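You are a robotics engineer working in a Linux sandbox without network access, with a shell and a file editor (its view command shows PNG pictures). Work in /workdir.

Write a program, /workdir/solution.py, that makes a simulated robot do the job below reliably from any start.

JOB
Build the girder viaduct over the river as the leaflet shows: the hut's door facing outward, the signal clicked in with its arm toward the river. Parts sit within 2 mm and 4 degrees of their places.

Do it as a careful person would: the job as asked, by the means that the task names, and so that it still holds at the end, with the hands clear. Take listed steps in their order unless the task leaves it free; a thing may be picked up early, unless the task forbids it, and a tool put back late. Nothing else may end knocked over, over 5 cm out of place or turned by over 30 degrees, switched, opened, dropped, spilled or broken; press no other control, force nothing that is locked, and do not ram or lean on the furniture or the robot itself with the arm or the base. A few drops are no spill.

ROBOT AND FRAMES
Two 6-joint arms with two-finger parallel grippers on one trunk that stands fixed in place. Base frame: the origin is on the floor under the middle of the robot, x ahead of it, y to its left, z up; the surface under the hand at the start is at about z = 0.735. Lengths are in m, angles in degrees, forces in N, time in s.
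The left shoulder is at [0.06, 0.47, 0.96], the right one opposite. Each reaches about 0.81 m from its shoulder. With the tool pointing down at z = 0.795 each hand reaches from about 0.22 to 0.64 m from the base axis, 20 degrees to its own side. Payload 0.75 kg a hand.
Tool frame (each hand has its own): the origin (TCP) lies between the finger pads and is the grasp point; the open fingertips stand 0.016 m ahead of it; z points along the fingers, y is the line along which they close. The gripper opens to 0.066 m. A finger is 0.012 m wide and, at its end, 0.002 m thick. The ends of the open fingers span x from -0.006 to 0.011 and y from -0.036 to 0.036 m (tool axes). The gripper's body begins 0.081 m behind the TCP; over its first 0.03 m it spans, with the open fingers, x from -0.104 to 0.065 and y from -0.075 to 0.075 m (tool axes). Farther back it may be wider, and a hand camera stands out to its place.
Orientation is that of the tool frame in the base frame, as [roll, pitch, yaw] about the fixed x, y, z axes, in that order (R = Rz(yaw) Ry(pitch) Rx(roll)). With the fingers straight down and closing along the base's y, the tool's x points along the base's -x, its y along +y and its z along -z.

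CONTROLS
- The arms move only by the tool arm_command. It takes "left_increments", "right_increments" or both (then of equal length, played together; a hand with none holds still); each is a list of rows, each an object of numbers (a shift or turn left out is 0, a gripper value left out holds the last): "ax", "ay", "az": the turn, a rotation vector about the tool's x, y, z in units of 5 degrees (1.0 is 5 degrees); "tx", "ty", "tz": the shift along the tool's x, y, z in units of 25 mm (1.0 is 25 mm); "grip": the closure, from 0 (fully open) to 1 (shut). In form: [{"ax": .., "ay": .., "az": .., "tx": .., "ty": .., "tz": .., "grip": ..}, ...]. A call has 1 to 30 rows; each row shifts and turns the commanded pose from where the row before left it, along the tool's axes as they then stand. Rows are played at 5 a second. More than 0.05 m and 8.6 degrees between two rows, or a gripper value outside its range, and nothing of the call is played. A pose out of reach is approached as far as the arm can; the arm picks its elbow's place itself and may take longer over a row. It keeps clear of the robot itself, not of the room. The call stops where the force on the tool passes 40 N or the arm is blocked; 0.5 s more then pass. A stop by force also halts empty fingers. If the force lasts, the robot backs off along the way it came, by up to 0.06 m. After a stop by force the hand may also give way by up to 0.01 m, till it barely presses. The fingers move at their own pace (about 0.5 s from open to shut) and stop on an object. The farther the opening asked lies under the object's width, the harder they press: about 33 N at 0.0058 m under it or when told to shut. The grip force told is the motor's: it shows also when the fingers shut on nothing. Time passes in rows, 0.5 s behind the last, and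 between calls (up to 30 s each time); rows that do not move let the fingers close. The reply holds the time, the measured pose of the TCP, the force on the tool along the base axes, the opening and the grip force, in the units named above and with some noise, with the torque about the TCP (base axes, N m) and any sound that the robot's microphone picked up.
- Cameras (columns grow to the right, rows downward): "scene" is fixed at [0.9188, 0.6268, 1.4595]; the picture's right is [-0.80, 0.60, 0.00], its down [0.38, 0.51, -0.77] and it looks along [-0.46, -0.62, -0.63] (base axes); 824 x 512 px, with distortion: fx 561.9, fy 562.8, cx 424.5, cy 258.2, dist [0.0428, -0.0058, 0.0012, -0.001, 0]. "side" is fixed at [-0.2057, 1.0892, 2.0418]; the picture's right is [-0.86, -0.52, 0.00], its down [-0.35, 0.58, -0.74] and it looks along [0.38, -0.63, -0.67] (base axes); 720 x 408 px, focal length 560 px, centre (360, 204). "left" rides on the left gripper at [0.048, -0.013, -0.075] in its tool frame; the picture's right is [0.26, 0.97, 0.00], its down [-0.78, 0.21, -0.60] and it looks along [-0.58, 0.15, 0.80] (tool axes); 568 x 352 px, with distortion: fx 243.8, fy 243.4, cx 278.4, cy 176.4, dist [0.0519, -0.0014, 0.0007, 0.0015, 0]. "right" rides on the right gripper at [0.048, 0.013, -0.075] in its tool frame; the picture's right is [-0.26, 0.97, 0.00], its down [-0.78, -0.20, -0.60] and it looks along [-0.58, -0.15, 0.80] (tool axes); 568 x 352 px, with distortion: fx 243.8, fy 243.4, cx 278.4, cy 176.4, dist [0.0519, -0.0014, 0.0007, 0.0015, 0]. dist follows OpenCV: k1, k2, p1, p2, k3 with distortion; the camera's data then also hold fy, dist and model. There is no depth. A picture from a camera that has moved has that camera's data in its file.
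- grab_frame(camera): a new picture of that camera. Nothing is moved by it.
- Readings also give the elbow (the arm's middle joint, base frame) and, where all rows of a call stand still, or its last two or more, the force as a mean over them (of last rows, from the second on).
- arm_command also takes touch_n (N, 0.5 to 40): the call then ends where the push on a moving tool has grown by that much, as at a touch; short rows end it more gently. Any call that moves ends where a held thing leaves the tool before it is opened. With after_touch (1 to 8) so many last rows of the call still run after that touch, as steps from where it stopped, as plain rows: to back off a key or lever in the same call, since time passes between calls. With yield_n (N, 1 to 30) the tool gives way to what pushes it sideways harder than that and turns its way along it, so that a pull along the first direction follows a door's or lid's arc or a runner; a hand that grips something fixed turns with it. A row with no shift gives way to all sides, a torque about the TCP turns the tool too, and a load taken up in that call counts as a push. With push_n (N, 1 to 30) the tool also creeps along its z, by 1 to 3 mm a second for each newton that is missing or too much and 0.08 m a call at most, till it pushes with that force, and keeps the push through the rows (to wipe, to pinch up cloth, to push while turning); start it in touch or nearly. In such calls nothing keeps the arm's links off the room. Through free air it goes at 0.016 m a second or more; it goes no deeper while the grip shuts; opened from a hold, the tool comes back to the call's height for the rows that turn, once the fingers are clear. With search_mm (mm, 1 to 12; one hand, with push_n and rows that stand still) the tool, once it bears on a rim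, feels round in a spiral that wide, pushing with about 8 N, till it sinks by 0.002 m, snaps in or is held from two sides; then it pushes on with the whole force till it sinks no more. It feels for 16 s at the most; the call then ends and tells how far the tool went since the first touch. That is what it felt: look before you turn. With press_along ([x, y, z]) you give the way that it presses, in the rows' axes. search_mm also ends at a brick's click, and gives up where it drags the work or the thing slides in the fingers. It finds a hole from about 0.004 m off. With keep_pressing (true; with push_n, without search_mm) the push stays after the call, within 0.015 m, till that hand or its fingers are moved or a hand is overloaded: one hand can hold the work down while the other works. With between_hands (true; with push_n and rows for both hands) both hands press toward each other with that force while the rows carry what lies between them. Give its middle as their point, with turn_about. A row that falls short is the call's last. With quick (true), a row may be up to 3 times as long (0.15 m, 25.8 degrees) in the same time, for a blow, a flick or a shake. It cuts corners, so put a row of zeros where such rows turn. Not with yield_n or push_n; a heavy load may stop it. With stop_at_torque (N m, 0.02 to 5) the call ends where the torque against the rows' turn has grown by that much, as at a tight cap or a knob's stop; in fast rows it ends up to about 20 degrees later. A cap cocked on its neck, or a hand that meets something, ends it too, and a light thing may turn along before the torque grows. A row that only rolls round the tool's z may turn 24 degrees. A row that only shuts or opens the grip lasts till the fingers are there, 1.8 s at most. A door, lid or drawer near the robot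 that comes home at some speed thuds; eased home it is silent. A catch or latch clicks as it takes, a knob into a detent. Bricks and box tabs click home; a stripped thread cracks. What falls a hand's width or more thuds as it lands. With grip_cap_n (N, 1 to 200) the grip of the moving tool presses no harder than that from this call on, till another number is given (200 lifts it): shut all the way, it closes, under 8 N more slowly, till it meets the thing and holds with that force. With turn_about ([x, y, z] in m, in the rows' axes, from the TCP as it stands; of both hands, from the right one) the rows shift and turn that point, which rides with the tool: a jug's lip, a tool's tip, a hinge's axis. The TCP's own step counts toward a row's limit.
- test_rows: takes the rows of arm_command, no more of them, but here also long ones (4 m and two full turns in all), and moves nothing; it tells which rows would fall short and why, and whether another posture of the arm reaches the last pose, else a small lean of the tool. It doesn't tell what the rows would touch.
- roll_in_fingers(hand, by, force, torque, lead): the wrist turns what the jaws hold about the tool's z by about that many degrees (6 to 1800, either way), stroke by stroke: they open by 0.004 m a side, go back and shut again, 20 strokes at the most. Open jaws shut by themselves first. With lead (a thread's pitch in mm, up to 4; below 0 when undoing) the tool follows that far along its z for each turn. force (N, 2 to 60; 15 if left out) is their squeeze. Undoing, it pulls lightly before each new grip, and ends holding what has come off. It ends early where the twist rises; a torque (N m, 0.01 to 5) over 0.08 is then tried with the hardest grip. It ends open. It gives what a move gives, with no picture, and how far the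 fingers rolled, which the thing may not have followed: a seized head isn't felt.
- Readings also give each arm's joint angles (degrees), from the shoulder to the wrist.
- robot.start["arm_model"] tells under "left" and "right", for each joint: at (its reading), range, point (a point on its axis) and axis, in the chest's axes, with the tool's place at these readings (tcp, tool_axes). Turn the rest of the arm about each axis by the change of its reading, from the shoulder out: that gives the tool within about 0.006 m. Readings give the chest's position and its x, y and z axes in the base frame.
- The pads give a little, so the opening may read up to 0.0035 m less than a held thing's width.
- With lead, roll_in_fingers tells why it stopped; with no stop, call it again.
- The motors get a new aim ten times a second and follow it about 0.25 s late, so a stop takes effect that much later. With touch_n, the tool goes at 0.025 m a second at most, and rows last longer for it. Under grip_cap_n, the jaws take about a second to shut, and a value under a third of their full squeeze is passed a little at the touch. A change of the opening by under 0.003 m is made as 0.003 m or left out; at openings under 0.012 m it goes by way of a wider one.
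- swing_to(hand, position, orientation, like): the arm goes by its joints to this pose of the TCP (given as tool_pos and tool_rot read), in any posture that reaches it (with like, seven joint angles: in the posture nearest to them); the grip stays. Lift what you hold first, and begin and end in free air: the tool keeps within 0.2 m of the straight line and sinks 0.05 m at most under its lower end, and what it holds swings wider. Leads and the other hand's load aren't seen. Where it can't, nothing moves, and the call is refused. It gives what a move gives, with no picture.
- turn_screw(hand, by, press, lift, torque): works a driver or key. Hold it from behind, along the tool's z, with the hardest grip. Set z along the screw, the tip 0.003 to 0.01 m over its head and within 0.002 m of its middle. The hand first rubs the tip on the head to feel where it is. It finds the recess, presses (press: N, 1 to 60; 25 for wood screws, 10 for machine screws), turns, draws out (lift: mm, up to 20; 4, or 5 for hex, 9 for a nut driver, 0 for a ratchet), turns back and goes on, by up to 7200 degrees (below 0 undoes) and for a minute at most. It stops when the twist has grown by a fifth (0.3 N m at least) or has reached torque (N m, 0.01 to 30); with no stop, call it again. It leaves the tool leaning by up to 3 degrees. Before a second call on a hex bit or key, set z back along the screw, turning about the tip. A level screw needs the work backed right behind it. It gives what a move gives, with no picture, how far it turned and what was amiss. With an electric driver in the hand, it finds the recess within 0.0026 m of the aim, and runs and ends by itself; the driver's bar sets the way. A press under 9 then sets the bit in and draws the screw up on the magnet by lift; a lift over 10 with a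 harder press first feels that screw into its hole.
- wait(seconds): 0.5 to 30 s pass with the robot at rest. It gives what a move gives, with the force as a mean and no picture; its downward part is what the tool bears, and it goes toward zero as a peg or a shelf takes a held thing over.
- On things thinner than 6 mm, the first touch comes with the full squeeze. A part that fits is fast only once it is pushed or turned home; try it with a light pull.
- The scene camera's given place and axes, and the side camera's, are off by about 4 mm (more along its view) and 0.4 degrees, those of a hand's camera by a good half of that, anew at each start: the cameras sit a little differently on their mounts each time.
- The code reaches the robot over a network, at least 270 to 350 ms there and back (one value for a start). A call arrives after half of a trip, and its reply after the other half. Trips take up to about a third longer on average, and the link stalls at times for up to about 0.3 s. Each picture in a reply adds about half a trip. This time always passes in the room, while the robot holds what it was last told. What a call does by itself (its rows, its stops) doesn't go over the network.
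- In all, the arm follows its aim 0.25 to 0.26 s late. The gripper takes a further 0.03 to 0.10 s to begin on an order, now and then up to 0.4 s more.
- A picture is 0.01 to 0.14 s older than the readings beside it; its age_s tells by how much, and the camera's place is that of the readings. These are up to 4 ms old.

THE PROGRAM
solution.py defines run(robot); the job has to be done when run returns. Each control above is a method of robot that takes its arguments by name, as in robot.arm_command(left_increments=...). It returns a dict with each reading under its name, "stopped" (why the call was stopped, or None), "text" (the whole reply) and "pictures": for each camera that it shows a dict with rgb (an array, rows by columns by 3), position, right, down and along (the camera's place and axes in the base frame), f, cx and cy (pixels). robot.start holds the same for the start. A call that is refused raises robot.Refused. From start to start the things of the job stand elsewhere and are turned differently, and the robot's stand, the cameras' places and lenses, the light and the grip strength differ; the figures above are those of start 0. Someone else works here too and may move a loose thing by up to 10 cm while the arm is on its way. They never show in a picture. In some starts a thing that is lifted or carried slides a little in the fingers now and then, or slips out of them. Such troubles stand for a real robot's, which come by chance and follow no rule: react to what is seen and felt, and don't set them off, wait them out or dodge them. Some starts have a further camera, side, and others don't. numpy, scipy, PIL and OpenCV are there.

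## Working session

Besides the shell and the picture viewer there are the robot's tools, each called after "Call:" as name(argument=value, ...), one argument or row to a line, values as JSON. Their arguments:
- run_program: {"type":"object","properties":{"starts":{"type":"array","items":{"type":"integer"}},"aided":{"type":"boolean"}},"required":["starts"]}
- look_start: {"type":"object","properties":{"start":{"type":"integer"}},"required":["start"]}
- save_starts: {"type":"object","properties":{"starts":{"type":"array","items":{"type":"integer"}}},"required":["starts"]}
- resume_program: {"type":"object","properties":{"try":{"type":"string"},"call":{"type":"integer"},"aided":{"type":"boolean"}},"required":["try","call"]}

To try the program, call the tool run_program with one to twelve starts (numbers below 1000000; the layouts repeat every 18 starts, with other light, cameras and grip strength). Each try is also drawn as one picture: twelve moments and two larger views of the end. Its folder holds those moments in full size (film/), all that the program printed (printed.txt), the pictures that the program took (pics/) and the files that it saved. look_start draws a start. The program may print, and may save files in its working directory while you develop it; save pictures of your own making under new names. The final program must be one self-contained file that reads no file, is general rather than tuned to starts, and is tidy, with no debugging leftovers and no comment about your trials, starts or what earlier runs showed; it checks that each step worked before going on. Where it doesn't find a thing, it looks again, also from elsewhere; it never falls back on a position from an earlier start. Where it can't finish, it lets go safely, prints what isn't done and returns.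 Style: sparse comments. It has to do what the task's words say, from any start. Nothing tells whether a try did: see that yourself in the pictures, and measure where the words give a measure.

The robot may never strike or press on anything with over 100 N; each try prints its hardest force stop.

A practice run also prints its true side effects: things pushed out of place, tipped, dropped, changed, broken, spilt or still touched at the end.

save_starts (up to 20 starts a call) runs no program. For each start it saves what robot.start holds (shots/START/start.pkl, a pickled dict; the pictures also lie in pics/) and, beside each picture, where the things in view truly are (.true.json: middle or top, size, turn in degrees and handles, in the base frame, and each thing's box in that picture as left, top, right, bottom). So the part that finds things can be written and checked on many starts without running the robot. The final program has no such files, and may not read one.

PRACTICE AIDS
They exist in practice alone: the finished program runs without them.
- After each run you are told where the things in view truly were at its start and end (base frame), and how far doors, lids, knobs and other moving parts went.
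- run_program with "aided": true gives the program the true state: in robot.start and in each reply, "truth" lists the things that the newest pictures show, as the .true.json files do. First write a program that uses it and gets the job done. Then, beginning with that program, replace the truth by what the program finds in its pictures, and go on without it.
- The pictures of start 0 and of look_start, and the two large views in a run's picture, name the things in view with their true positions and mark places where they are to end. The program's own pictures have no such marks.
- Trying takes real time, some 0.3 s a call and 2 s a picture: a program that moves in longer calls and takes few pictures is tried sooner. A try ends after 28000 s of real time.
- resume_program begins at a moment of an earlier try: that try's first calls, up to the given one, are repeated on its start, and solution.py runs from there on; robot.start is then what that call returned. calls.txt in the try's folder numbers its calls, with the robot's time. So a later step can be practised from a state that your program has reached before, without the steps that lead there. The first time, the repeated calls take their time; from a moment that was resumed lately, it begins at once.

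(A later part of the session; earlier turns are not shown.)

```bash
cd /workdir && cat src/g_world.py src/h_space.py src/i_rig.py
```

```text
# ---------------------------------------------------------------- the world, as a Kalman filter

SLACK = np.array([0.03, 0.03, 0.04, 0.06, 0.06, 0.1]) * DEG
SEEN = 0.42  # share of its edges that a thing must show to count as seen
ENOUGH = 9  # edge points needed to tell either way


class Body(Rigid):
    def __init__(self, kind, local=None, arm=None, model=None):
        super().__init__(local, arm)
        self.kind, self.model = kind, model or MODELS[kind]
        self.place = None
        self.support = None  # in the last picture, if that could tell


class World:
    """Estimates the arms' errors, the cameras' places and the things' poses together."""

    def __init__(self, start):
        self.rng = np.random.default_rng(0)
        self.P = np.zeros((0, 0))
        self.rigids = []
        self.arms = {hand: Arm(hand, start) for hand in HANDS}
        self.cameras, self.jaws = {}, {}
        for hand, arm in self.arms.items():
            arm.slot = self.extend(np.diag(np.r_[np.array([1, 1, 1, 3, 3, 4.5]) * DEG, SLACK] ** 2))
            self.add(arm.base, spread((8, 8, 3), (0.4, 0.4, 0.1)))
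            self.cameras[hand] = self.add(arm.camera, self.mounting(arm.camera, 2, 0.25))
            self.jaws[hand] = [self.add(Body("finger", T, arm, FINGERS[s]), spread(0.25, 0.5))
                               for s in SIDES for T in [frame(None, (0, s * arm.width / 2, 0))]]
        for name in set(start["pictures"]) - set(HANDS):
            camera = Rigid(given_pose(start["pictures"][name]))
            self.cameras[name] = self.add(camera, self.mounting(camera, 4, 0.45))
        self.river, self.board = (self.add(Body(kind), np.zeros((6, 6))) for kind in ("river scene", "board"))
        self.parts = [self.add(Body(kind), np.zeros((6, 6))) for kind, count in KIT.items() for _ in range(count)]

    @staticmethod
    def mounting(camera, mm, deg):
        turn = twice(camera.local[:3, :3])
        return turn @ spread((mm, mm, 2 * mm), deg) @ turn.T

    def extend(self, cov):
        n = len(self.P)
        self.P = np.pad(self.P, (0, len(cov)))
        self.P[n:, n:] = cov
        return slice(n, len(self.P))

    def add(self, rigid, cov):
        rigid.slot = self.extend(cov)
        self.rigids.append(rigid)
        return rigid

    def bodies(self):
        return [b for b in [self.river, self.board] + self.parts if b.local is not None]

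    def still_life(self, without=()):
        posed = [(b.model, b.pose) for b in self.bodies() if not b.arm and b not in without]
        return posed + ([] if self.board.local is None else [(MODELS["leaflet"], self.board.pose)])

    def moving(self, camera):
        posed = [(b.model, b.pose) for b in self.parts if b.arm]
        return posed + [solid for hand, arm in self.arms.items() for solid in arm.solids(hand == camera)]

    def tool_motion(self, arm):
        A = np.zeros((6, len(self.P)))
        A[:, arm.slot] = np.tile(arm.jacobian(), 2)
        A[:, arm.base.slot] = carry(arm.pose()[:3, 3] - arm.base.local[:3, 3])
        return A

    def motion(self, rigid):
        """The nudge of this pose for each change of the state."""
        A, turn = np.zeros((6, len(self.P))), np.eye(6)
        if rigid.arm:
            tool = rigid.arm.pose()
            A, turn = carry(rigid.pose[:3, 3] - tool[:3, 3]) @ self.tool_motion(rigid.arm), twice(tool[:3, :3])
        A[:, rigid.slot] = turn
        return A

    def relative(self, rigid, other):
        return self.motion(rigid) - carry(rigid.pose[:3, 3] - other.pose[:3, 3]) @ self.motion(other)

    def doubt(self, body, other=None):
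        """How far this body's ends may be from where they are thought to be, against the river or another thing."""
        A = self.relative(body, other or self.river)
        variance = np.diag(A @ self.P @ A.T)
        return np.sqrt(variance[:3].sum() + variance[3:].sum() * min(body.model.radius, 60) ** 2 / 2)

    def shift(self, dx):
        for arm in self.arms.values():
            arm.bias, arm.slack = np.array([arm.bias, arm.slack]) + dx[arm.slot].reshape(2, 6)
        for rigid in self.rigids:
            if rigid.local is not None:
                rigid.local = nudged(rigid.local, dx[rigid.slot])

    def redefine(self, rigid, A, cov):
        """Makes this pose's error A times the state's, plus fresh noise."""
        F = np.eye(len(self.P))
        F[rigid.slot] = A
        self.P = F @ self.P @ F.T
        self.P[rigid.slot, rigid.slot] += cov

    def put(self, body, pose, cov, beside=None):
        body.local, body.arm = pose, None
        A = carry(pose[:3, 3] - beside.pose[:3, 3]) @ self.motion(beside) if beside else 0
        self.redefine(body, A, cov)

    def loosen(self, body, cov):
        """Allows for a nudge, given in the base frame, that may have happened."""
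        turn = twice(body.arm.pose()[:3, :3].T) if body.arm else np.eye(6)
        self.P[body.slot, body.slot] += turn @ cov @ turn.T

    def attach(self, body, arm):
        tool, pose = arm.pose(), body.pose
        A = twice(tool[:3, :3].T) @ (self.motion(body) - carry(pose[:3, 3] - tool[:3, 3]) @ self.tool_motion(arm))
        body.local, body.arm, arm.held = inv(tool) @ pose, arm, body
        self.redefine(body, A, 0)

    def detach(self, body):
        A = self.motion(body)
        body.local, body.arm.held = body.pose, None
        body.arm = None
        self.redefine(body, A, 0)

    def assume(self, A, value, sigma):
        """Takes it as measured that A times the state's error is this value."""
        gain = np.linalg.solve(A @ self.P @ A.T + np.diag(np.square(sigma)), A @ self.P).T
        self.shift(gain @ value)
        self.P = self.P - gain @ A @ self.P

    def read(self, reply):
        """Takes in the motors' readings; what is loose in a joint changes as that joint moves."""
        for arm in self.arms.values():
            before = arm.joints
            arm.read(reply)
            kept = np.exp(-np.abs(arm.joints - before) / (25 * DEG))
            k = np.arange(arm.slot.start + 6, arm.slot.stop)
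            self.P[k] *= kept[:, None]
            self.P[:, k] *= kept
            self.P[k, k] += SLACK ** 2 * (1 - kept ** 2)
            arm.slack = arm.slack * kept

    def sight(self, view, camera, bodies):
        eye = self.cameras[camera]
        view.pose = eye.pose
        stage = Stage(view, self.still_life() + self.moving(camera))
        seen = [(b, Edges(stage, b.model, b.pose)) for b in bodies]
        return [(b, edges, self.relative(b, eye)) for b, edges in seen if len(edges) > 2]

    def fit(self, sightings, total, widths):
        """The change of state that fits these edges, when the state has already been changed by total."""
        dx, H = np.zeros(len(self.P)), 0
        for width in widths:
            H, g = np.zeros_like(self.P), np.zeros(len(self.P))
            for _, edges, A in sightings:
                weight, target = edges.information(edges.jacobian @ (A @ dx), width)
                own = edges.jacobian.T @ (edges.jacobian * weight[:, None])
                blunt = np.linalg.inv(np.eye(6) + own @ spread(0.04, 0.03))
                H += A.T @ (blunt @ own @ A)
                g += A.T @ (blunt @ (edges.jacobian.T @ (weight * target)))
            dx = np.linalg.solve(np.eye(len(H)) + self.P @ H, self.P @ g - total)
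        return dx, H

    def track(self, view, camera, bodies, keep=True):
        """Fits these bodies to a picture; tells the share of their edges found, or None if too few are in view."""
        sightings = self.sight(view, camera, bodies)
        if sum(edges.contrast.sum() for _, edges, _ in sightings) < ENOUGH:
            return None
        body, edges, A = max(sightings, key=lambda s: len(s[1]))
        cov = A @ self.P @ A.T + spread(0.01, 0.01)
        wander = np.sqrt(np.mean(np.concatenate([((e.jacobian @ (B @ self.P @ B.T)) * e.jacobian).sum(1)
                                                 for _, e, B in sightings])))
        starts = [np.zeros(6)]
        if wander > 1.1:
            starts = sweep([s[1] for s in sightings], body.pose[:3, 3], cov, self.rng)[0][:3]
        results = []
        for d in starts:
            total = self.P @ A.T @ np.linalg.solve(cov, d)
            self.shift(total)
            for reach, widths in ((4, (1.8, 1.4, 1.1)), (2.5, (1, 0.8, 0.7)))[int(wander < 0.5):]:
                seen = [(b, e.measure(reach), B) for b, e, B in self.sight(view, camera, bodies)]
                dx, H = self.fit(seen, total, widths)
                self.shift(dx)
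                total = total + dx
            shares = np.array([(e.support(e.jacobian @ (B @ dx)), e.contrast.sum()) for _, e, B in seen]).reshape(-1, 2)
            share = shares[:, 0] @ shares[:, 1] / (shares[:, 1].sum() + 1e-9)
            strain = (A @ total) @ np.linalg.solve(cov, A @ total)
            results.append((share - 0.002 * strain, share, total, H, seen, shares))
            self.shift(-total)
        _, share, total, H, seen, shares = max(results, key=lambda r: r[0])
        for (b, _, _), (own, mass) in zip(seen, shares):
            b.support = own if mass >= ENOUGH else None
        if keep and share >= SEEN:
            self.shift(total)
            self.P = np.linalg.solve(np.eye(len(H)) + self.P @ H, self.P)
            self.P = (self.P + self.P.T) / 2
        view.pose = self.cameras[camera].pose
        return share

    def observe(self, view, camera):
        """Takes in a picture: first the things that are well known, then the others one by one."""
        bodies = self.bodies()
        for b in bodies:
            b.support = None
            if b is not self.river:
                self.loosen(b, spread(0.015, 0.015))
        firm = [b for b in bodies if not b.arm and self.doubt(b) < 1]
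        share = self.track(view, camera, firm)
        for b in bodies:
            if b not in firm:
                self.track(view, camera, [b])
        return share


# ---------------------------------------------------------------- free space

CELL, CORNER, CELLS = 1.5, np.array([0.0, -900.0]), (732, 1200)
MARGINS = np.array([1.5, 3, 6, 12, 24, 48])
HEADROOM = np.array([0.8, 2, 5, 10, 20, 40])


def studs(solids, spacing):
    """Points on the faces of these solids, about so far apart."""
    points = []
    for v in solids:
        sizes = [np.linalg.norm(v[EDGES[k:k + 4, 0]] - v[EDGES[k:k + 4, 1]], axis=1).max() for k in (0, 4, 8)]
        t = np.array(list(itertools.product(*(np.linspace(0, 1, int(size / spacing) + 2) for size in sizes))))
        t = t[(t % 1 == 0).any(1)]
        points.append(np.where(CORNERS, t[:, None], 1 - t[:, None]).prod(2) @ v)
    points = np.concatenate(points)
    return points[np.unique(np.round(points / (0.4 * spacing)), axis=0, return_index=True)[1]]


def depth_in(solids, points):
    """How deep each point lies in these solids; outside, at most minus its distance."""
    normals, offsets = planes_of(solids)
    flat = points.reshape(-1, 3)
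    depth = np.full(len(flat), -1e9)
    for n, d in zip(normals, offsets):
        depth = np.maximum(depth, (d - flat @ n.T).min(1))
    return depth.reshape(points.shape[:-1])


FINGER_STUDS = {s: (studs(FINGERS[s].solids[:1], 5), studs(FINGERS[s].solids[1:], 11)) for s in SIDES}
PALM_STUDS = {hand: studs(PALMS[hand].solids, 17) for hand in HANDS}
PART_STUDS = {kind: studs(MODELS[kind].solids, 8) for kind in KIT}


def probe(hand, width, load=None):
    """Points of a gripper and of its load in the tool's frame, and the number of the margin that each needs."""
    groups = [(points + (0, s * width / 2, 0), level) for s in SIDES for level, points in enumerate(FINGER_STUDS[s])]
    groups.append((PALM_STUDS[hand], 2))
    if load is not None:
        groups.append((apply(load[1], PART_STUDS[load[0]]), 0))
    return np.concatenate([g[0] for g in groups]), np.concatenate([np.full(len(g[0]), g[1]) for g in groups])


def stamp(height, model, T):
    normals = model.normals @ T[:3, :3].T
    for corners, n, d in zip(apply(T, model.solids), normals, model.offsets + normals @ T[:3, 3]):
        low = np.clip((corners.min(0)[:2] - CORNER) / CELL - 1, 0, CELLS).astype(int)
        high = np.clip((corners.max(0)[:2] - CORNER) / CELL + 2, 0, CELLS).astype(int)
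        x, y = (CORNER[k] + CELL * (np.arange(low[k], high[k]) + 0.5) for k in (0, 1))
        up = np.where(np.abs(n[:, 2]) < 1e-3, 1e-3, n[:, 2])
        d = d + 0.5 * (1 - np.abs(up))
        z = ((d[:, None] - n[:, :1] * x)[:, :, None] - (n[:, 1:2] * y)[:, None]) / up[:, None, None]
        top = np.minimum(z[up > 0].min(0), corners[:, 2].max())
        patch = height[low[0]:high[0], low[1]:high[1]]
        np.maximum(patch, np.where(top >= z[up < 0].max(0), top, 0), out=patch)


class Terrain:
    """The height of all that is on the table, widened by each of the margins."""

    def __init__(self, ground, posed):
        height = ground.copy()
        for model, T in posed:
            stamp(height, model, T)
        self.bare, layers = height, []
        for grow in np.diff(np.r_[0, MARGINS]) / CELL:
            shape = (cv2.MORPH_ELLIPSE, (int(2 * grow) + 1,) * 2) if grow < 5 else (cv2.MORPH_RECT, (int(1.8 * grow) | 1,) * 2)
            layers.append(cv2.dilate(layers[-1] if layers else height, cv2.getStructuringElement(*shape)))
        self.layers = np.array(layers)

    @staticmethod
    def cells(points):
        return tuple(np.clip((points[..., k] - CORNER[k]) / CELL, 0, CELLS[k] - 1).astype(int) for k in (0, 1))

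    def room(self, poses, points, levels):
        """How far these points could sink at each pose before one of them comes within its margin of something."""
        levels = np.minimum(levels, len(MARGINS) - 1)
        points = apply(np.float32(poses), np.float32(points))
        return (points[..., 2] - HEADROOM[levels] - self.layers[(levels, *self.cells(points))]).min(-1)


# ---------------------------------------------------------------- moving and looking

ROW = ("tx", "ty", "tz", "ax", "ay", "az")
PARKED = np.array([0, -25, 100, 0, 80, 0]) * DEG


class Trouble(Exception):
    """A step could not be done as planned."""


def eased(count):
    return (1 - np.cos(np.pi * np.arange(1, count + 1) / count)) / 2


def pace(a, b):
    """Rows needed between two postures at a moderate speed."""
    T = forward(a + (b - a) * np.linspace(0, 1, 5)[:, None])
    length = np.linalg.norm(np.diff(T[:, :3, 3], axis=0), axis=1).max()
    angle = np.linalg.norm(logm(np.swapaxes(T[:-1, :3, :3], 1, 2) @ T[1:, :3, :3]), axis=1).max()
    return int(max(4 * length / 18, 4 * angle / (4 * DEG), np.abs(b - a).max() / (6 * DEG))) + 2


def joined(postures):
    return np.concatenate([a + (b - a) * eased(pace(a, b))[:, None] for a, b in zip(postures, postures[1:])])


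class Rig:
    """Drives the arms and takes the pictures, keeping the world's estimate up to date."""

    def __init__(self, robot):
        self.robot, self.world = robot, World(robot.start)
        self.arms = self.world.arms
        self.clutter = np.full(CELLS, TABLE, np.float32)
        self.clutter[:int(170 / CELL)] = 850  # the robot's own stand
        for arm in self.arms.values():
            stamp(self.clutter, COLUMN, frame(None, arm.shoulder))

    def other(self, arm):
        return self.arms[HANDS[arm.hand == "left"]]

    def terrain(self, without=(), extra=()):
        return Terrain(self.clutter, self.world.still_life(without) + list(extra))

    def command(self, arm, aims, grip=None, **options):
        """Plays these joint aims, one to a row; tells why that ended early, if it did."""
        for first in range(0, len(aims), 30):
            poses = forward(np.r_[[arm.aim], aims[first:first + 30]])
            rows = [dict(zip(ROW, np.r_[D[:3, 3] / 25, logm(D[:3, :3]) / (5 * DEG)].tolist()))
                    for D in inv(poses[:-1]) @ poses[1:]]
            if grip is not None:
                rows[0]["grip"] = float(np.clip(1 - grip / OPEN, 0, 1))
            reply = self.reply = self.robot.arm_command(**{arm.hand + "_increments": rows}, **options)
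            self.world.read(reply)
            arm.aim, arm.arrival = aims[first:first + 30][-1], arm.joints
            why = reply["stopped"] or ("out of reach" if "out of reach" in reply["text"] else None)
            if why:
                LOG("STOP", arm.hand, reply["text"])  #dev
                arm.aim, arm.drag = arm.joints, -SAG / STICTION
                return why
        return None

    def follow(self, arm, postures, free=True, **options):
        """Moves through these postures, making up for the friction of each joint that turns back."""
        drag, aims = arm.drag, []
        if free:
            arm.aim = arm.arrival + SAG + STICTION * drag
        for step, q in zip(np.diff(np.r_[[arm.joints], postures], axis=0), postures):
            drag = np.clip(drag + np.clip(step / (0.03 * DEG), -1, 1), -1, 1)
            aims.append(q + SAG + STICTION * drag)
        arm.drag = drag
        why = self.command(arm, np.array(aims), **options)
        REC("follow", arm.hand, postures[-1], arm.joints, arm.aim, arm.drag)  #dev
        return why

    def blocked(self, arm, postures, terrain, shape, extra):
        """For each posture, whether the arm comes nearer to something than the margins, raised by extra, allow."""
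        _, fore, _, tool = arm.frames(postures)
        extra = np.broadcast_to(extra, len(postures))[:, None]
        bad = terrain.room(tool, shape[0], shape[1] + extra) < 0
        axis = np.linspace(0, FORE, 6)[:, None] * (1, 0, 0)
        bad |= terrain.room(fore, axis, np.full(6, 5)) < 0
        theirs = np.concatenate([apply(T, model.solids) for model, T in self.other(arm).solids()])
        mine = np.concatenate([apply(tool, shape[0][::5]), apply(fore, axis)], 1)
        near = ((mine > theirs.min((0, 1)) - 70) & (mine < theirs.max((0, 1)) + 70)).all(2)
        slack = np.full(near.shape, -1e9)
        slack[near] = depth_in(theirs, mine[near])
        slack[:, -6:] += 35
        return bad | (slack.max(1) > -12 - 6 * extra[:, 0])

    def route(self, arm, goal, terrain, width):
        """The postures of a short way to the goal that keeps well clear of things, and more closely near its ends."""
        shape = probe(arm.hand, width, arm.held and (arm.held.kind, arm.held.local))
        ends = arm.pose(np.array([arm.joints, goal]))

        def clear(a, b, most):
            q = a + (b - a) * np.linspace(0, 1, 3 * pace(a, b))[:, None]
            away = np.linalg.norm(arm.pose(q)[:, None, :3, 3] - ends[:, :3, 3], axis=2).min(1)
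            extra = np.minimum(np.searchsorted((14, 30, 55), away), most)
            return not self.blocked(arm, q[away > 5], terrain, shape, extra[away > 5]).any()

        def exits(q, T, most):
            inward = unit((arm.base.local[:3, 3] - T[:3, 3]) * (1, 1, 0))
            moves = [h * UP + d * inward - b * T[:3, 2] for h in (0, 25, 55, 100, 160, 240)
                     for d, b in ((0, 0), (0, 45), (70, 0), (160, 0))][1:]
            postures = np.clip(arm.solve(np.array([shifted(T, m) for m in moves])), LOWEST, HIGHEST)
            return [q] + [p for p in postures if clear(q, p, most)]

        for most in (3, 2, 1, 0):
            if clear(arm.joints, goal, most):
                return [arm.joints, goal]
            pairs = list(itertools.product(exits(arm.joints, ends[0], most), exits(goal, ends[1], most)))
            ways = np.array([(arm.joints, a, b, goal) for a, b in pairs])
            lengths = np.linalg.norm(np.diff(arm.pose(ways)[..., :3, 3], axis=1), axis=2).sum(1)
            for way in ways[np.argsort(lengths)]:
                if clear(way[1], way[2], most):
                    return [q for k, q in enumerate(way) if k == 0 or (q != way[k - 1]).any()]
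        raise Trouble("no free way for the %s arm" % arm.hand)

    def travel(self, arm, goal, terrain=None, grip=None):
        way = self.route(arm, goal, terrain or self.terrain(), arm.width if grip is None else grip)
        why = self.follow(arm, joined(way), grip=grip)
        if why:
            raise Trouble("the %s arm stopped on its way: %s" % (arm.hand, why))

    def park(self, arm):
        if np.abs(arm.joints - PARKED).max() > 8 * DEG:
            self.travel(arm, PARKED)

    def picture(self, camera):
        reply = self.robot.grab_frame(camera=camera)
        self.world.read(reply)
        return View(reply["pictures"][camera])

    def look(self, camera):
        view = self.picture(camera)
        view.camera, view.share = camera, self.world.observe(view, camera)
        view.arms = self.world.moving(camera)
        view.joints = self.arms[camera].joints if camera in HANDS else None
        return view

    def restate(self, view):
        """Brings an older picture's pose up to what is now known of its camera and arm."""
        camera, old = self.world.cameras[view.camera], view.pose
        view.pose = camera.arm.pose(view.joints) @ camera.local if camera.arm else camera.pose
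        if camera.arm:
            view.arms = [(model, view.pose @ inv(old) @ T) for model, T in view.arms]

    def viewpoints(self, arm, focus, distance, elevations, terrain, extra=3):
        """Free postures in which the hand's camera has the focus in the half of its picture that the fingers leave clear."""
        turn, dip, spin = np.array(list(itertools.product(range(0, 360, 20), elevations, range(0, 360, 30)))).T * DEG
        R = rot(2, turn) @ rot(1, np.pi / 2 + dip) @ rot(2, spin)
        q = arm.solve(frame(R @ rot(0, -15 * DEG), focus - distance * R[:, :, 2]) @ inv(arm.camera.local))
        q = q[(leeway(q) > 4 * DEG) & (np.abs(q[:, 3]) < 100 * DEG)]
        return q[~self.blocked(arm, q, terrain, probe(arm.hand, arm.width), extra)] if len(q) else q

    def sightlines(self, arm, postures, points):
        """For each posture and point: pixels to the millimetre, zero if out of sight, and the direction of the look."""
        cameras = arm.pose(postures) @ arm.camera.local
        local = apply(inv(cameras), points)
        x, y = np.moveaxis(local[..., :2] / np.maximum(local[..., 2:], 1), -1, 0)
        shown = (np.abs(x) < 1) & (np.abs(y) < 0.62) & ((y < -0.08) | (np.abs(x) > 0.62))
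        lines = points - cameras[:, None, :3, 3]
        return shown * 244 / np.linalg.norm(lines, axis=2), unit(lines)
```

```bash
cd /workdir && cat src/j_find.py src/k_plan.py
```

```text
# ---------------------------------------------------------------- finding the river scene

def grid(xs, ys, z):
    return np.stack(np.broadcast_arrays(xs[:, None], ys[None, :], z), -1).astype(float)


def river_guesses(view, cell=6):
    """Level poses at which a picture shows the river scene's pattern of grass and water."""
    span = np.arange(-35, 36) * cell
    xs, ys = np.arange(-100, 1200, cell), np.arange(-800, 800, cell)
    pixel, depth = view.project(grid(xs, ys, MAT + 25))
    shown = view.shows(pixel) & (depth > 50)
    tone = tone_of(view.colours(pixel))[..., 1:]
    tone = np.float32(np.clip(tone - np.median(tone[shown], 0), -0.6, 0.6) * shown[..., None])
    plan = grid(span, span, 0.0)
    model = MODELS["river scene"]
    top = model.skin_normal[:, 2] > 0.5
    nearest = np.linalg.norm(plan[:, :, None, :2] - model.skin[top, :2], axis=-1).argmin(-1)
    margin = np.max(np.abs(plan[..., :2]) - model.high[:2], -1)
    pattern = TONES[np.where(margin < 0, model.skin_material[top][nearest], MATERIALS.index("mat"))][..., 1:]
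    pattern = np.float32((pattern - pattern[margin < 24].mean(0)) * (margin < 24)[..., None])
    guesses = []
    for yaw in range(0, 360, 6):
        turned = cv2.warpAffine(pattern, cv2.getRotationMatrix2D((35, 35), yaw, 1), (71, 71))
        _, score, _, (j, i) = cv2.minMaxLoc(cv2.matchTemplate(tone, turned, cv2.TM_CCORR))
        guesses.append((score, frame(rot(2, yaw * DEG), (xs[i + 35], ys[j + 35], MAT))))
    scores = np.array([score for score, _ in guesses])
    peaks = np.nonzero((scores >= np.roll(scores, 1)) & (scores >= np.roll(scores, -1)))[0]
    return [guesses[k][1] for k in peaks[np.argsort(-scores[peaks])][:3]]


def lock_on_river(world, views):
    """Puts the river scene and its board where one of these pictures shows them best."""
    doubt = spread((25, 25, 0.3), (0.05, 0.05, 3))
    trials = []
    for camera, view in views.items():
        for rank, guess in enumerate(river_guesses(view)):
            world.put(world.river, guess, doubt)
            trials.append(((world.track(view, camera, [world.river], keep=False) or 0) - 0.04 * rank, camera, guess))
    for share, camera, guess in sorted(trials, key=lambda t: -t[0])[:2]:
        world.put(world.river, guess, doubt)
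        if (world.track(views[camera], camera, [world.river]) or 0) > 0.66:
            world.put(world.board, world.river.pose, spread((0.4, 0.4, 0.02), (0.01, 0.01, 0.15)), world.river)
            return True
    world.river.local = None
    return False


# ---------------------------------------------------------------- finding the parts

def likeness(tone, wanted, darker, lighter, slack):
    d = tone - wanted
    shade = np.maximum(np.maximum(d[..., 0] - lighter, -darker - d[..., 0]), 0)
    return np.exp(-0.5 * ((shade / 0.08) ** 2 + (d[..., 1] ** 2 + 0.6 * d[..., 2] ** 2) / slack ** 2))


class Clues:
    """Where a picture differs from what is known to be there, at half its size."""

    def __init__(self, world, view):
        self.view = view
        stage = self.stage = Stage(view, world.still_life() + view.arms)
        pixels = grid(np.arange(0.5, view.size[1], 2), np.arange(0.5, view.size[0], 2), 0)[..., 1::-1]
        shape = pixels.shape[:2]
        depth, solid, side = stage.cast(pixels.reshape(-1, 2))
        material, expected = stage.material[solid].reshape(shape), stage.tones(solid, side).reshape(shape + (3,))
        tone = tone_of(cv2.resize(cv2.GaussianBlur(view.rgb, (0, 0), 0.7), shape[::-1], interpolation=cv2.INTER_AREA))
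        rays = view.rays(pixels.reshape(-1, 2)) @ view.pose[:3, :3].T
        reach = (view.pose[2, 3] - TABLE) / np.maximum(-rays[:, 2], 1e-3)
        spot = apply(inv(world.board.pose), view.pose[:3, 3] + reach[:, None] * rays).reshape(shape + (3,))
        shown = view.shows(pixels)
        mat = (material == MATERIALS.index("mat")) & shown
        beyond = (material < 0) & ((np.abs(spot[..., 0]) > 750) | (spot[..., 1] < -232) | (spot[..., 1] > 450))
        table = (material < 0) & shown & ~beyond
        self.usable = mat.sum() > 500
        if not self.usable:
            return
        near = table & (np.abs(spot[..., 0]) < 520) & (spot[..., 1] > -215) & (spot[..., 1] < 330)
        cast = np.median(tone[mat], 0) - TONES[MATERIALS.index("mat")]
        tone -= cast
        wooden = near & (tone[..., 1] > 0) & (tone[..., 2] < -0.05)
        expected[table] = np.median(tone[wooden], 0) if wooden.sum() > 50 else TONES[MATERIALS.index("table")]
        rough = np.sqrt(cv2.blur(cv2.Laplacian(tone[..., 0], cv2.CV_32F) ** 2, (3, 3)))
        smooth = np.exp(-(np.maximum(rough / np.median(rough[mat | wooden]) - 1.8, 0) / 1.5) ** 2)
        ground = (mat | table) * likeness(tone, expected, 0.6, 0.5, 0.04) * smooth + 1e-3
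        light = cv2.GaussianBlur(ground * (tone - expected)[..., 0], (0, 0), 14) / cv2.GaussianBlur(ground, (0, 0), 14)
        tone[..., 0] -= np.clip(light, -0.6, 0.5)
        self.known = np.select([mat, table], [likeness(tone, expected, 0.22, 0.25, 0.028),
                                              likeness(tone, expected, 0.2, 0.2, 0.05) * (0.3 + 0.7 * smooth)],
                               likeness(tone, expected, 0.4, 0.4, 0.1))
        self.known[table & (view.rgb[view.index(pixels)].min(-1) > 200)] = 1
        blind = np.isin(material, [MATERIALS.index(name) for name in ("card", "finger")]) | beyond | ~shown
        self.blind = cv2.dilate(np.uint8(blind), np.ones((3, 3), np.uint8)) > 0
        self.depth = cv2.erode(np.float32(depth.reshape(shape)), np.ones((3, 3), np.uint8))
        self.tone, self.maps = tone, {}

    def evidence(self, kind):
        """From -1 to 1: whether each pixel shows a part of this kind rather than what is known."""
        if kind not in self.maps:
            like = np.sqrt(np.max([likeness(self.tone, TONES[m], 0.95, 0.3, 0.045 + 0.2 * np.linalg.norm(TONES[m, 1:]))
                                   for m in np.unique(MODELS[kind].skin_material)], 0))
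            self.maps[kind] = np.float32((1 - self.known) * (1.2 * like - 0.2) + self.known * (0.5 * like - 0.9))
        return self.maps[kind]

    def locate(self, points):
        """The place of each point in the maps, and the weight of the look at it: zero where it is hidden."""
        pixel, depth = self.view.project(points)
        at = tuple(k // 2 for k in self.view.index(pixel))
        clear = (depth > 20) & (depth < self.depth[at] + 8) & ~self.blind[at]
        return at, clear * np.minimum(self.view.f / np.maximum(depth, 1), 1) ** 2


class Volume:
    """What several pictures tell about the space over a part of the table."""
    VOXEL = 3.0

    def __init__(self, clues, low, high):
        self.low = np.array(low, float)
        xs, ys, zs = (np.arange(a, b, self.VOXEL) for a, b in zip(low, high))
        self.shape = np.array([len(xs), len(ys), len(zs)])
        points = np.stack(np.meshgrid(xs, ys, zs, indexing="ij"), -1).reshape(-1, 3)
        self.filled, self.seen, known = np.ones(len(points), np.float32), *np.zeros((2, len(points)), np.float32)
        for c in clues:
            at, weight = c.locate(points)
            self.filled *= 1 - 0.85 * c.known[at] * (weight > 0)
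            self.seen += weight
            known += weight * c.known[at]
        self.odd = np.nonzero(known < 0.8 * self.seen)[0]
        self.looks = [(c, *c.locate(points[self.odd])) for c in clues]

    def evidence(self, kind):
        total = -0.7 * self.seen
        total[self.odd] = sum(weight * c.evidence(kind)[at] for c, at, weight in self.looks)
        return total / (self.seen + 0.05)

    def index(self, points):
        k = np.clip((points - self.low) / self.VOXEL + 0.5, 0, self.shape - 1).astype(np.int32)
        return (k[..., 0] * self.shape[1] + k[..., 1]) * self.shape[2] + k[..., 2]

    def hunches(self, kind, spots, count):
        """For each way of lying, the poses over these spots at which such a part best fills what is unexplained."""
        model, evidence, crowd = MODELS[kind], self.evidence(kind), self.filled * (self.seen > 0)
        halo = model.skin + 7 * model.skin_normal
        halo = halo[depth_in(model.solids, halo) < -5]
        found = []
        for n, (rest, tipping) in enumerate(RESTS[kind]):
            inner, outer = apply(rest, model.skin[:70] - 1.5 * model.skin_normal[:70]), apply(rest, halo)
            outer = outer[outer[:, 2] > 2][:50]
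            core = np.sort(inner[:, 2])[5:50:8, None] * UP
            first = evidence[self.index(spots[:, None] + core)].mean(1)
            likely = spots[np.argsort(-first)[:min(1200, (first > -0.15).sum())]]
            if not len(likely) or tipping < 6 * DEG and n != 1:
                continue
            step = min(15, 500 / model.radius)
            turns = rot(2, np.arange(0, 360 / (len(TWINS[kind]) if abs(rest[2, 2]) > 0.9 else 1), step) * DEG)
            score = np.array([evidence[self.index(likely[:, None] + inner @ R.T)].mean(1)
                              - 0.6 * crowd[self.index(likely[:, None] + outer @ R.T)].mean(1) for R in turns])
            best = score.max(0)
            for _ in range(count + 2):
                k = best.argmax()
                if best[k] < -0.3:
                    break
                yaws = [score[:, k].argmax()]
                for other in np.argsort(-score[:, k]):
                    if score[other, k] > best[k] - 0.12 and all(abs(other - y) % (len(turns) - 1) * step > 40 for y in yaws):
                        yaws.append(other)
                found += [(score[y, k] - 0.03 * (n > 0), frame(turns[y], likely[k]) @ rest) for y in yaws[:4]]
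                best[np.linalg.norm(likely - likely[k], axis=1) < 22] = -9
        return sorted(found, key=lambda f: -f[0])


def settled(kind, T, terrain):
    """This pose, lowered and tilted till the part lies on what is under it."""
    points, centre = apply(T, PART_STUDS[kind]), apply(T, FILLING[kind]).mean(0)
    points = points[points[:, 2] < points[:, 2].min() + 12]
    arm = points - centre
    lifts = np.c_[np.ones(len(arm)), arm[:, 1], -arm[:, 0]]
    best = linprog((1, 0, 0), -lifts, points[:, 2] - terrain.bare[terrain.cells(points)], bounds=[(-60, 60)] + 2 * [(-0.4, 0.4)])
    if best.x is None:
        return T
    return nudged(T, carry(T[:3, 3] - centre) @ np.r_[0, 0, best.x, 0])


class Fit:
    """A part laid on the edges in the pictures that show it best, and how well they bear it out."""

    def __init__(self, kind, T, clues, terrain, rng):
        self.kind, self.pose, self.merit, self.support, self.colour = kind, T, -1e9, 0, 0
        model = MODELS[kind]
        skin = model.skin[:150] - model.skin_normal[:150]
        sights = sorted(clues, key=lambda c: -c.locate(apply(T, skin[:30]))[1].sum())[:4]
        points = apply(T, PART_STUDS[kind])
        ground = terrain.bare[terrain.cells(points)]
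        cov = spread((3, 3, 0.5), (0.7, 0.7, 6))
        if np.ptp(ground) < 1 or abs(np.quantile(ground, 0.4) - MAT) < 0.5 and ground.max() < MAT + 7:
            T = shifted(T, (np.quantile(ground, 0.4) - points[:, 2].min()) * UP)
        else:
            T, cov = settled(kind, T, terrain), spread((3, 3, 2.5), (4, 4, 6))

        def edges():
            return [e for e in (Edges(Stage(c.view, [(model, T)], c.stage), model, T) for c in sights) if len(e)]

        groups = edges()
        if sum(map(len, groups)) < 20:
            return
        total = sweep(groups, T[:3, 3], cov, rng, 160)[0][0]
        T = nudged(T, total)
        for reach, widths in ((4, (1.8, 1.3)), (2.5, (1, 0.8))):
            groups, d = [e.measure(reach) for e in edges()], np.zeros(6)
            for width in widths:
                fits = [(e.jacobian, *e.information(e.jacobian @ d, width)) for e in groups]
                H = np.linalg.inv(cov) + sum(J.T @ (J * weight[:, None]) for J, weight, _ in fits)
                d = np.linalg.solve(H, sum(J.T @ (weight * target) for J, weight, target in fits) - np.linalg.solve(cov, total))
            T, total = nudged(T, d), total + d
        mass = sum(e.contrast.sum() for e in groups)
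        looks = [(c.evidence(kind)[at], weight) for c in clues for at, weight in [c.locate(apply(T, skin))]]
        self.pose = T
        self.support = sum(e.match(e.jacobian @ d, 0.8)[0] @ e.contrast for e in groups) / (mass + 3)
        self.colour = sum(value @ weight for value, weight in looks) / (sum(weight.sum() for _, weight in looks) + 1)
        self.merit = (self.support - 0.45 + 0.25 * (self.colour - 0.3)) * np.sqrt(mass)

    def lookalikes(self):
        """Other poses that a picture could confuse with this one."""
        if "deck" in self.kind or "girder" in self.kind:
            return [self.pose @ frame(None, (s * 8, 0, 0)) for s in SIDES]
        centre = apply(self.pose, FILLING[self.kind]).mean(0)
        turns = range(45, 360, 45) if self.kind == "signal" else (90, 180, 270)
        poses = [frame(R, centre - R @ centre) @ self.pose for R in rot(2, np.array(turns) * DEG)]
        if self.pose[2, 2] < 0.7:
            poses += [self.pose @ frame(rot(2, turn * DEG)) for turn in (90, 180, 270)]
        return poses

    def overlaps(self, other):
        pairs = ((self, other), (other, self))
        return np.linalg.norm((self.pose - other.pose)[:3, 3]) < 130 and any(
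            (MODELS[a.kind].inside(apply(inv(a.pose) @ b.pose, FILLING[b.kind][:200])) >= 0).mean() > 0.15 for a, b in pairs)


def allot(fits, lost, found):
    """The best fits that do not overlap, one for each lost part at most."""
    chosen = {}
    for fit in sorted(fits, key=lambda f: -f.merit):
        body = next((b for b in lost if b.kind == fit.kind and b not in chosen), None)
        if body and fit.merit > 0 and not any(fit.overlaps(other) for other in found + list(chosen.values())):
            chosen[body] = fit
    return chosen


def find_parts(world, views, terrain, low, high, sure):
    """Looks between these corners for the parts whose places are not known; puts those that it is sure of, and gives the others' best fits."""
    clues = [c for c in (Clues(world, view) for view in views) if c.usable]
    lost = [b for b in world.parts if b.local is None]
    found = [b for b in world.parts if b.local is not None]
    volume = Volume(clues, (*low, TABLE + 1.5), (*high, MAT + 100))
    spots = grid(np.arange(low[0], high[0], 4), np.arange(low[1], high[1], 4), 0).reshape(-1, 3)
    spots = spots[apply(inv(world.board.pose), spots)[:, 1] > -228]
    spots[:, 2] = cv2.erode(terrain.bare, np.ones((5, 5), np.uint8))[terrain.cells(spots)]
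    fits = []
    for kind in dict.fromkeys(b.kind for b in lost):
        count = sum(b.kind == kind for b in lost)
        hunches = [T for _, T in volume.hunches(kind, spots, count)][:4 * count + (4 if len(lost) > 5 else 14)]
        if kind == "signal":
            hunches.append(world.board.pose @ frame(None, HOLDER))
        fits += [Fit(kind, T, clues, terrain, world.rng) for T in hunches]
    doubtful = list(allot(fits, lost, found).values())
    doubtful += [max(rivals, key=lambda f: f.merit) for kind in KIT for fit in doubtful if kind != fit.kind and kind[-4:] == fit.kind[-4:]
                 for rivals in [[f for f in fits if f.kind == kind and f.overlaps(fit)]] if rivals]
    for fit in doubtful:
        fits += [Fit(fit.kind, T, clues, terrain, world.rng) for T in fit.lookalikes()]
    chosen = allot(fits, lost, found)
    FITS[:] = [fits, chosen]  #dev
    for body, fit in chosen.items():
        if fit.support > sure and fit.colour > 0:
            world.put(body, fit.pose, spread(0.8, 1.2), world.river)
    return volume, [fit for body, fit in chosen.items() if body.local is None]


# ---------------------------------------------------------------- planning

PINCH = np.array([3.4, 0, 15.0])  # where the fingers bear on a part, in the tool's frame
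RUN_UP = 36.0
GAPS = (7.0, 4.0)  # between an open finger and the part
GRASPS = {}


def backed(T, distance):
    return shifted(T, -distance * T[..., :3, 2])


def gripper_solids(hand, width):
    return np.concatenate([FINGERS[s].solids + (0, s * width / 2, 0) for s in SIDES] + [PALMS[hand].solids])


def grasps(kind):
    """Poses of the tool on a part that hold it and can be backed out of, with their widths and costs."""
    if kind not in GRASPS:
        centre, found = FILLING[kind].mean(0), []
        bulk = MODELS[kind].solids[np.ptp(MODELS[kind].solids, axis=1).min(1) > 1.4]
        for axis, width, points in HOLDS[kind]:
            angle, roll, k = np.array(list(itertools.product(range(0, 360, 10), (0, -4, 4, -8, 8), range(len(points))))).T
            R = np.roll(np.eye(3), axis - 1, 0) @ rot(1, angle * DEG) @ rot(0, roll * DEG)
            R, roll, pinch = np.r_[R, R @ rot(2, np.pi)], np.tile(roll, 2), np.array(points, float)[np.tile(k, 2)]
            G = frame(R, pinch - R @ PINCH)
            for back, opening, depth in ((0, width, 1.3), (12, width + 8, -1), (24, width + 8, -1)):
                tips = np.concatenate([FINGER_STUDS[s][0][::2] + (0, s * opening / 2, 0) for s in SIDES])
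                marks = PART_STUDS[kind][::1 + len(PART_STUDS[kind]) // 130]
                free = (depth_in(bulk, apply(backed(G, back), tips)).max(1) < depth) & (
                    depth_in(gripper_solids("left", opening), apply(inv(backed(G, back)), marks)).max(1) < depth)
                G, roll, pinch = G[free], roll[free], pinch[free]
            lever = np.linalg.norm((pinch - centre) * (1, 1, 0.3), axis=1)
            found.append((G, np.full(len(G), width), (lever / 22) ** 2 + np.abs(roll) / 1.5 + (width > 50), roll == 0))
        GRASPS[kind] = [np.concatenate(column) for column in zip(*found)]
    return GRASPS[kind]


def strain(arm, T):
    """The cost of taking these tool poses, by how near the joints come to their limits."""
    q = arm.solve(T)
    room = leeway(q) / DEG
    return np.where(room > 1, 3 * np.maximum(1 - room / 18, 0) ** 2 + (q[..., 3] / 1.5) ** 2, np.inf)


def access(arm, T, widths, terrain, rise):
    """The cost of reaching into these tool poses and of lifting from them, and the gap that the open fingers can have."""
    cost = np.max([strain(arm, U) for U in (T, backed(T, RUN_UP), shifted(T, rise * UP))], 0)
    gap = np.full(len(T), GAPS[0])
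    for width in np.unique(widths):
        k = np.nonzero(np.isfinite(cost) & (widths == width))[0]

        def free(k, spare, extra):
            points, levels = probe(arm.hand, width + 2 * spare)
            ok = np.ones(len(k), bool)
            for back, more in ((0, 0), (0.4 * RUN_UP, 0), (RUN_UP, 1)):
                ok[ok] = terrain.room(backed(T[k[ok]], back), points, levels + np.where(levels, extra, 0) + more) > 0
            return ok

        tight = k[~free(k, GAPS[0], 0)]
        gap[tight] = GAPS[1]
        cost[tight] += np.where(free(tight, GAPS[1], 0), 4, np.inf)
        k = np.setdiff1d(k, tight)
        for extra, price in ((1, 2), (2, 0.7)):
            ok = free(k, GAPS[0], extra)
            cost[k[~ok]] += price
            k = k[ok]
    return cost, gap


class Plan:
    """The cheapest way to take a part from where it is to a goal, passing it from hand to hand as often as needed."""

    def __init__(self, rig, body, goal, terrain, banned=()):
        self.rig, self.body, self.terrain = rig, body, terrain
        self.poses, self.widths, costs, self.square = grasps(body.kind)
        if body.arm:
            self.poses, self.widths = np.r_[self.poses, [inv(body.local)]], np.r_[self.widths, body.arm.width + 1]
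            costs, self.square = np.r_[costs, 0], np.r_[self.square, False]
        self.goals, self.air = goal @ TWINS[body.kind], None
        picks, self.gaps, ends = {}, {}, {}
        for arm in rig.arms.values():
            ends[arm] = np.array([access(arm, T @ self.poses, self.widths, terrain, 16)[0] + costs for T in self.goals])
            if body.arm:
                picks[arm] = np.r_[np.full(len(costs) - 1, np.inf), 0 if arm is body.arm else np.inf]
            else:
                picks[arm], self.gaps[arm] = access(arm, body.pose @ self.poses, self.widths, terrain, 16)
                picks[arm] += 0.3 * costs + 2.5 * sum(arm is a and np.abs(self.poses - G).max((1, 2)) < 0.4 for a, G in banned)
        self.cost, self.legs, self.goal = np.inf, [], None
        layer = {arm: (picks[arm], [[(arm, k, None)] for k in range(len(costs))]) for arm in picks}
        for passes in range(4):
            for arm, (so_far, legs) in layer.items():
                total = so_far + ends[arm]
                twin, k = np.unravel_index(total.argmin(), total.shape)
                if total[twin, k] < self.cost:
                    self.cost, self.legs, self.goal = total[twin, k], legs[k], self.goals[twin]
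            if self.cost < 9 * (passes + 1) + 3 or passes == 3 or not any(np.isfinite(e).any() for e in ends.values()):
                break
            layer = {rig.other(arm): self.passed(arm, *state, np.isfinite(ends[rig.other(arm)]).any(0), costs)
                     for arm, state in layer.items()}

    def meetings(self):
        """Poses of the part between the two shoulders at which it could change hands."""
        front = self.rig.world.board.pose[0, 3] - 150
        places = [(x, y, MAT + z) for x, y, z in ((front, 0, 100), (front, -90, 120), (front, 90, 120), (min(front, 380), 0, 170))]
        R = Rotation.random(900, random_state=1).as_matrix()
        air = frame(R, np.tile(places, (225, 1)) - R @ MODELS[self.body.kind].middle)
        return air[self.terrain.room(air, PART_STUDS[self.body.kind], np.array(4)) > 0]

    def aloft(self, arm, k):
        """For each meeting and each of these grasps, the cost of holding the part there."""
        T = self.air[:, None] @ self.poses[k]
        cost = np.maximum(strain(arm, T), strain(arm, backed(T, RUN_UP))) + 0.01 * (self.air[:, None, 2, 3] - MAT)
        bulk = PALMS[arm.hand].solids.reshape(-1, 3)
        ok = np.isfinite(cost)
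        cost[ok] += np.where(self.terrain.room(backed(T[ok], 15), bulk, np.array(4)) > 0, 0, np.inf)
        return np.float32(cost)

    def passed(self, giver, so_far, legs, wanted, costs):
        """The cost of each grasp of the other hand after one more pass, and the legs that lead to it."""
        taker = self.rig.other(giver)
        best, ways = np.full(len(so_far), np.inf), [None] * len(so_far)
        sources = []
        for k in np.argsort(so_far)[:min(600, np.isfinite(so_far).sum())]:
            apart = np.abs((self.poses[sources] - self.poses[k])[:, :3] * (1, 1, 1, 0.03)).max((1, 2), initial=0)
            if len(sources) < 36 and (apart > 0.3).all():
                sources.append(k)
        if not sources:
            return best, ways
        self.air = self.meetings() if self.air is None else self.air
        takes = np.nonzero(self.square | wanted & (costs < 8))[0]
        taking, giving = self.aloft(taker, takes), self.aloft(giver, np.array(sources))
        for k, give in zip(sources, giving.T):
            both = taking + give[:, None]
            total = so_far[k] + 9 + both.min(0) + 0.3 * costs[takes]
            n = np.nonzero((total < best[takes]) & (self.poses[takes, :3, 2] @ self.poses[k, :3, 2] < 0.2))[0]
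            apart = self.apart(giver, k, takes[n])
            total[n] += np.where(apart > 5, 0.3 * np.maximum(14 - apart, 0), np.inf)
            for i in n[total[n] < best[takes[n]]]:
                best[takes[i]], ways[takes[i]] = total[i], legs[k] + [(taker, takes[i], self.air[both[:, i].argmin()])]
        return best, ways

    def apart(self, giver, k, takes):
        """The least distance between the grippers when a part goes from one of these grasps to the others."""
        least = np.full(len(takes), 99.0)
        for width in np.unique(self.widths[takes]):
            for giving, taking in ((0, 2 * GAPS[0]), (2 * GAPS[0], 0)):
                n = np.nonzero((self.widths[takes] == width) & (least > 5))[0]
                points = apply(inv(self.poses[k]) @ self.poses[takes[n]], probe(self.rig.other(giver).hand, width + taking)[0][::4])
                solids = gripper_solids(giver.hand, self.widths[k] + giving)
                near = ((points > solids.min((0, 1)) - 15) & (points < solids.max((0, 1)) + 15)).all(2)
                distance = np.full(near.shape, 99.0)
                distance[near] = -depth_in(solids, points[near])
                least[n] = np.minimum(least[n], distance.min(1))
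        return least
```

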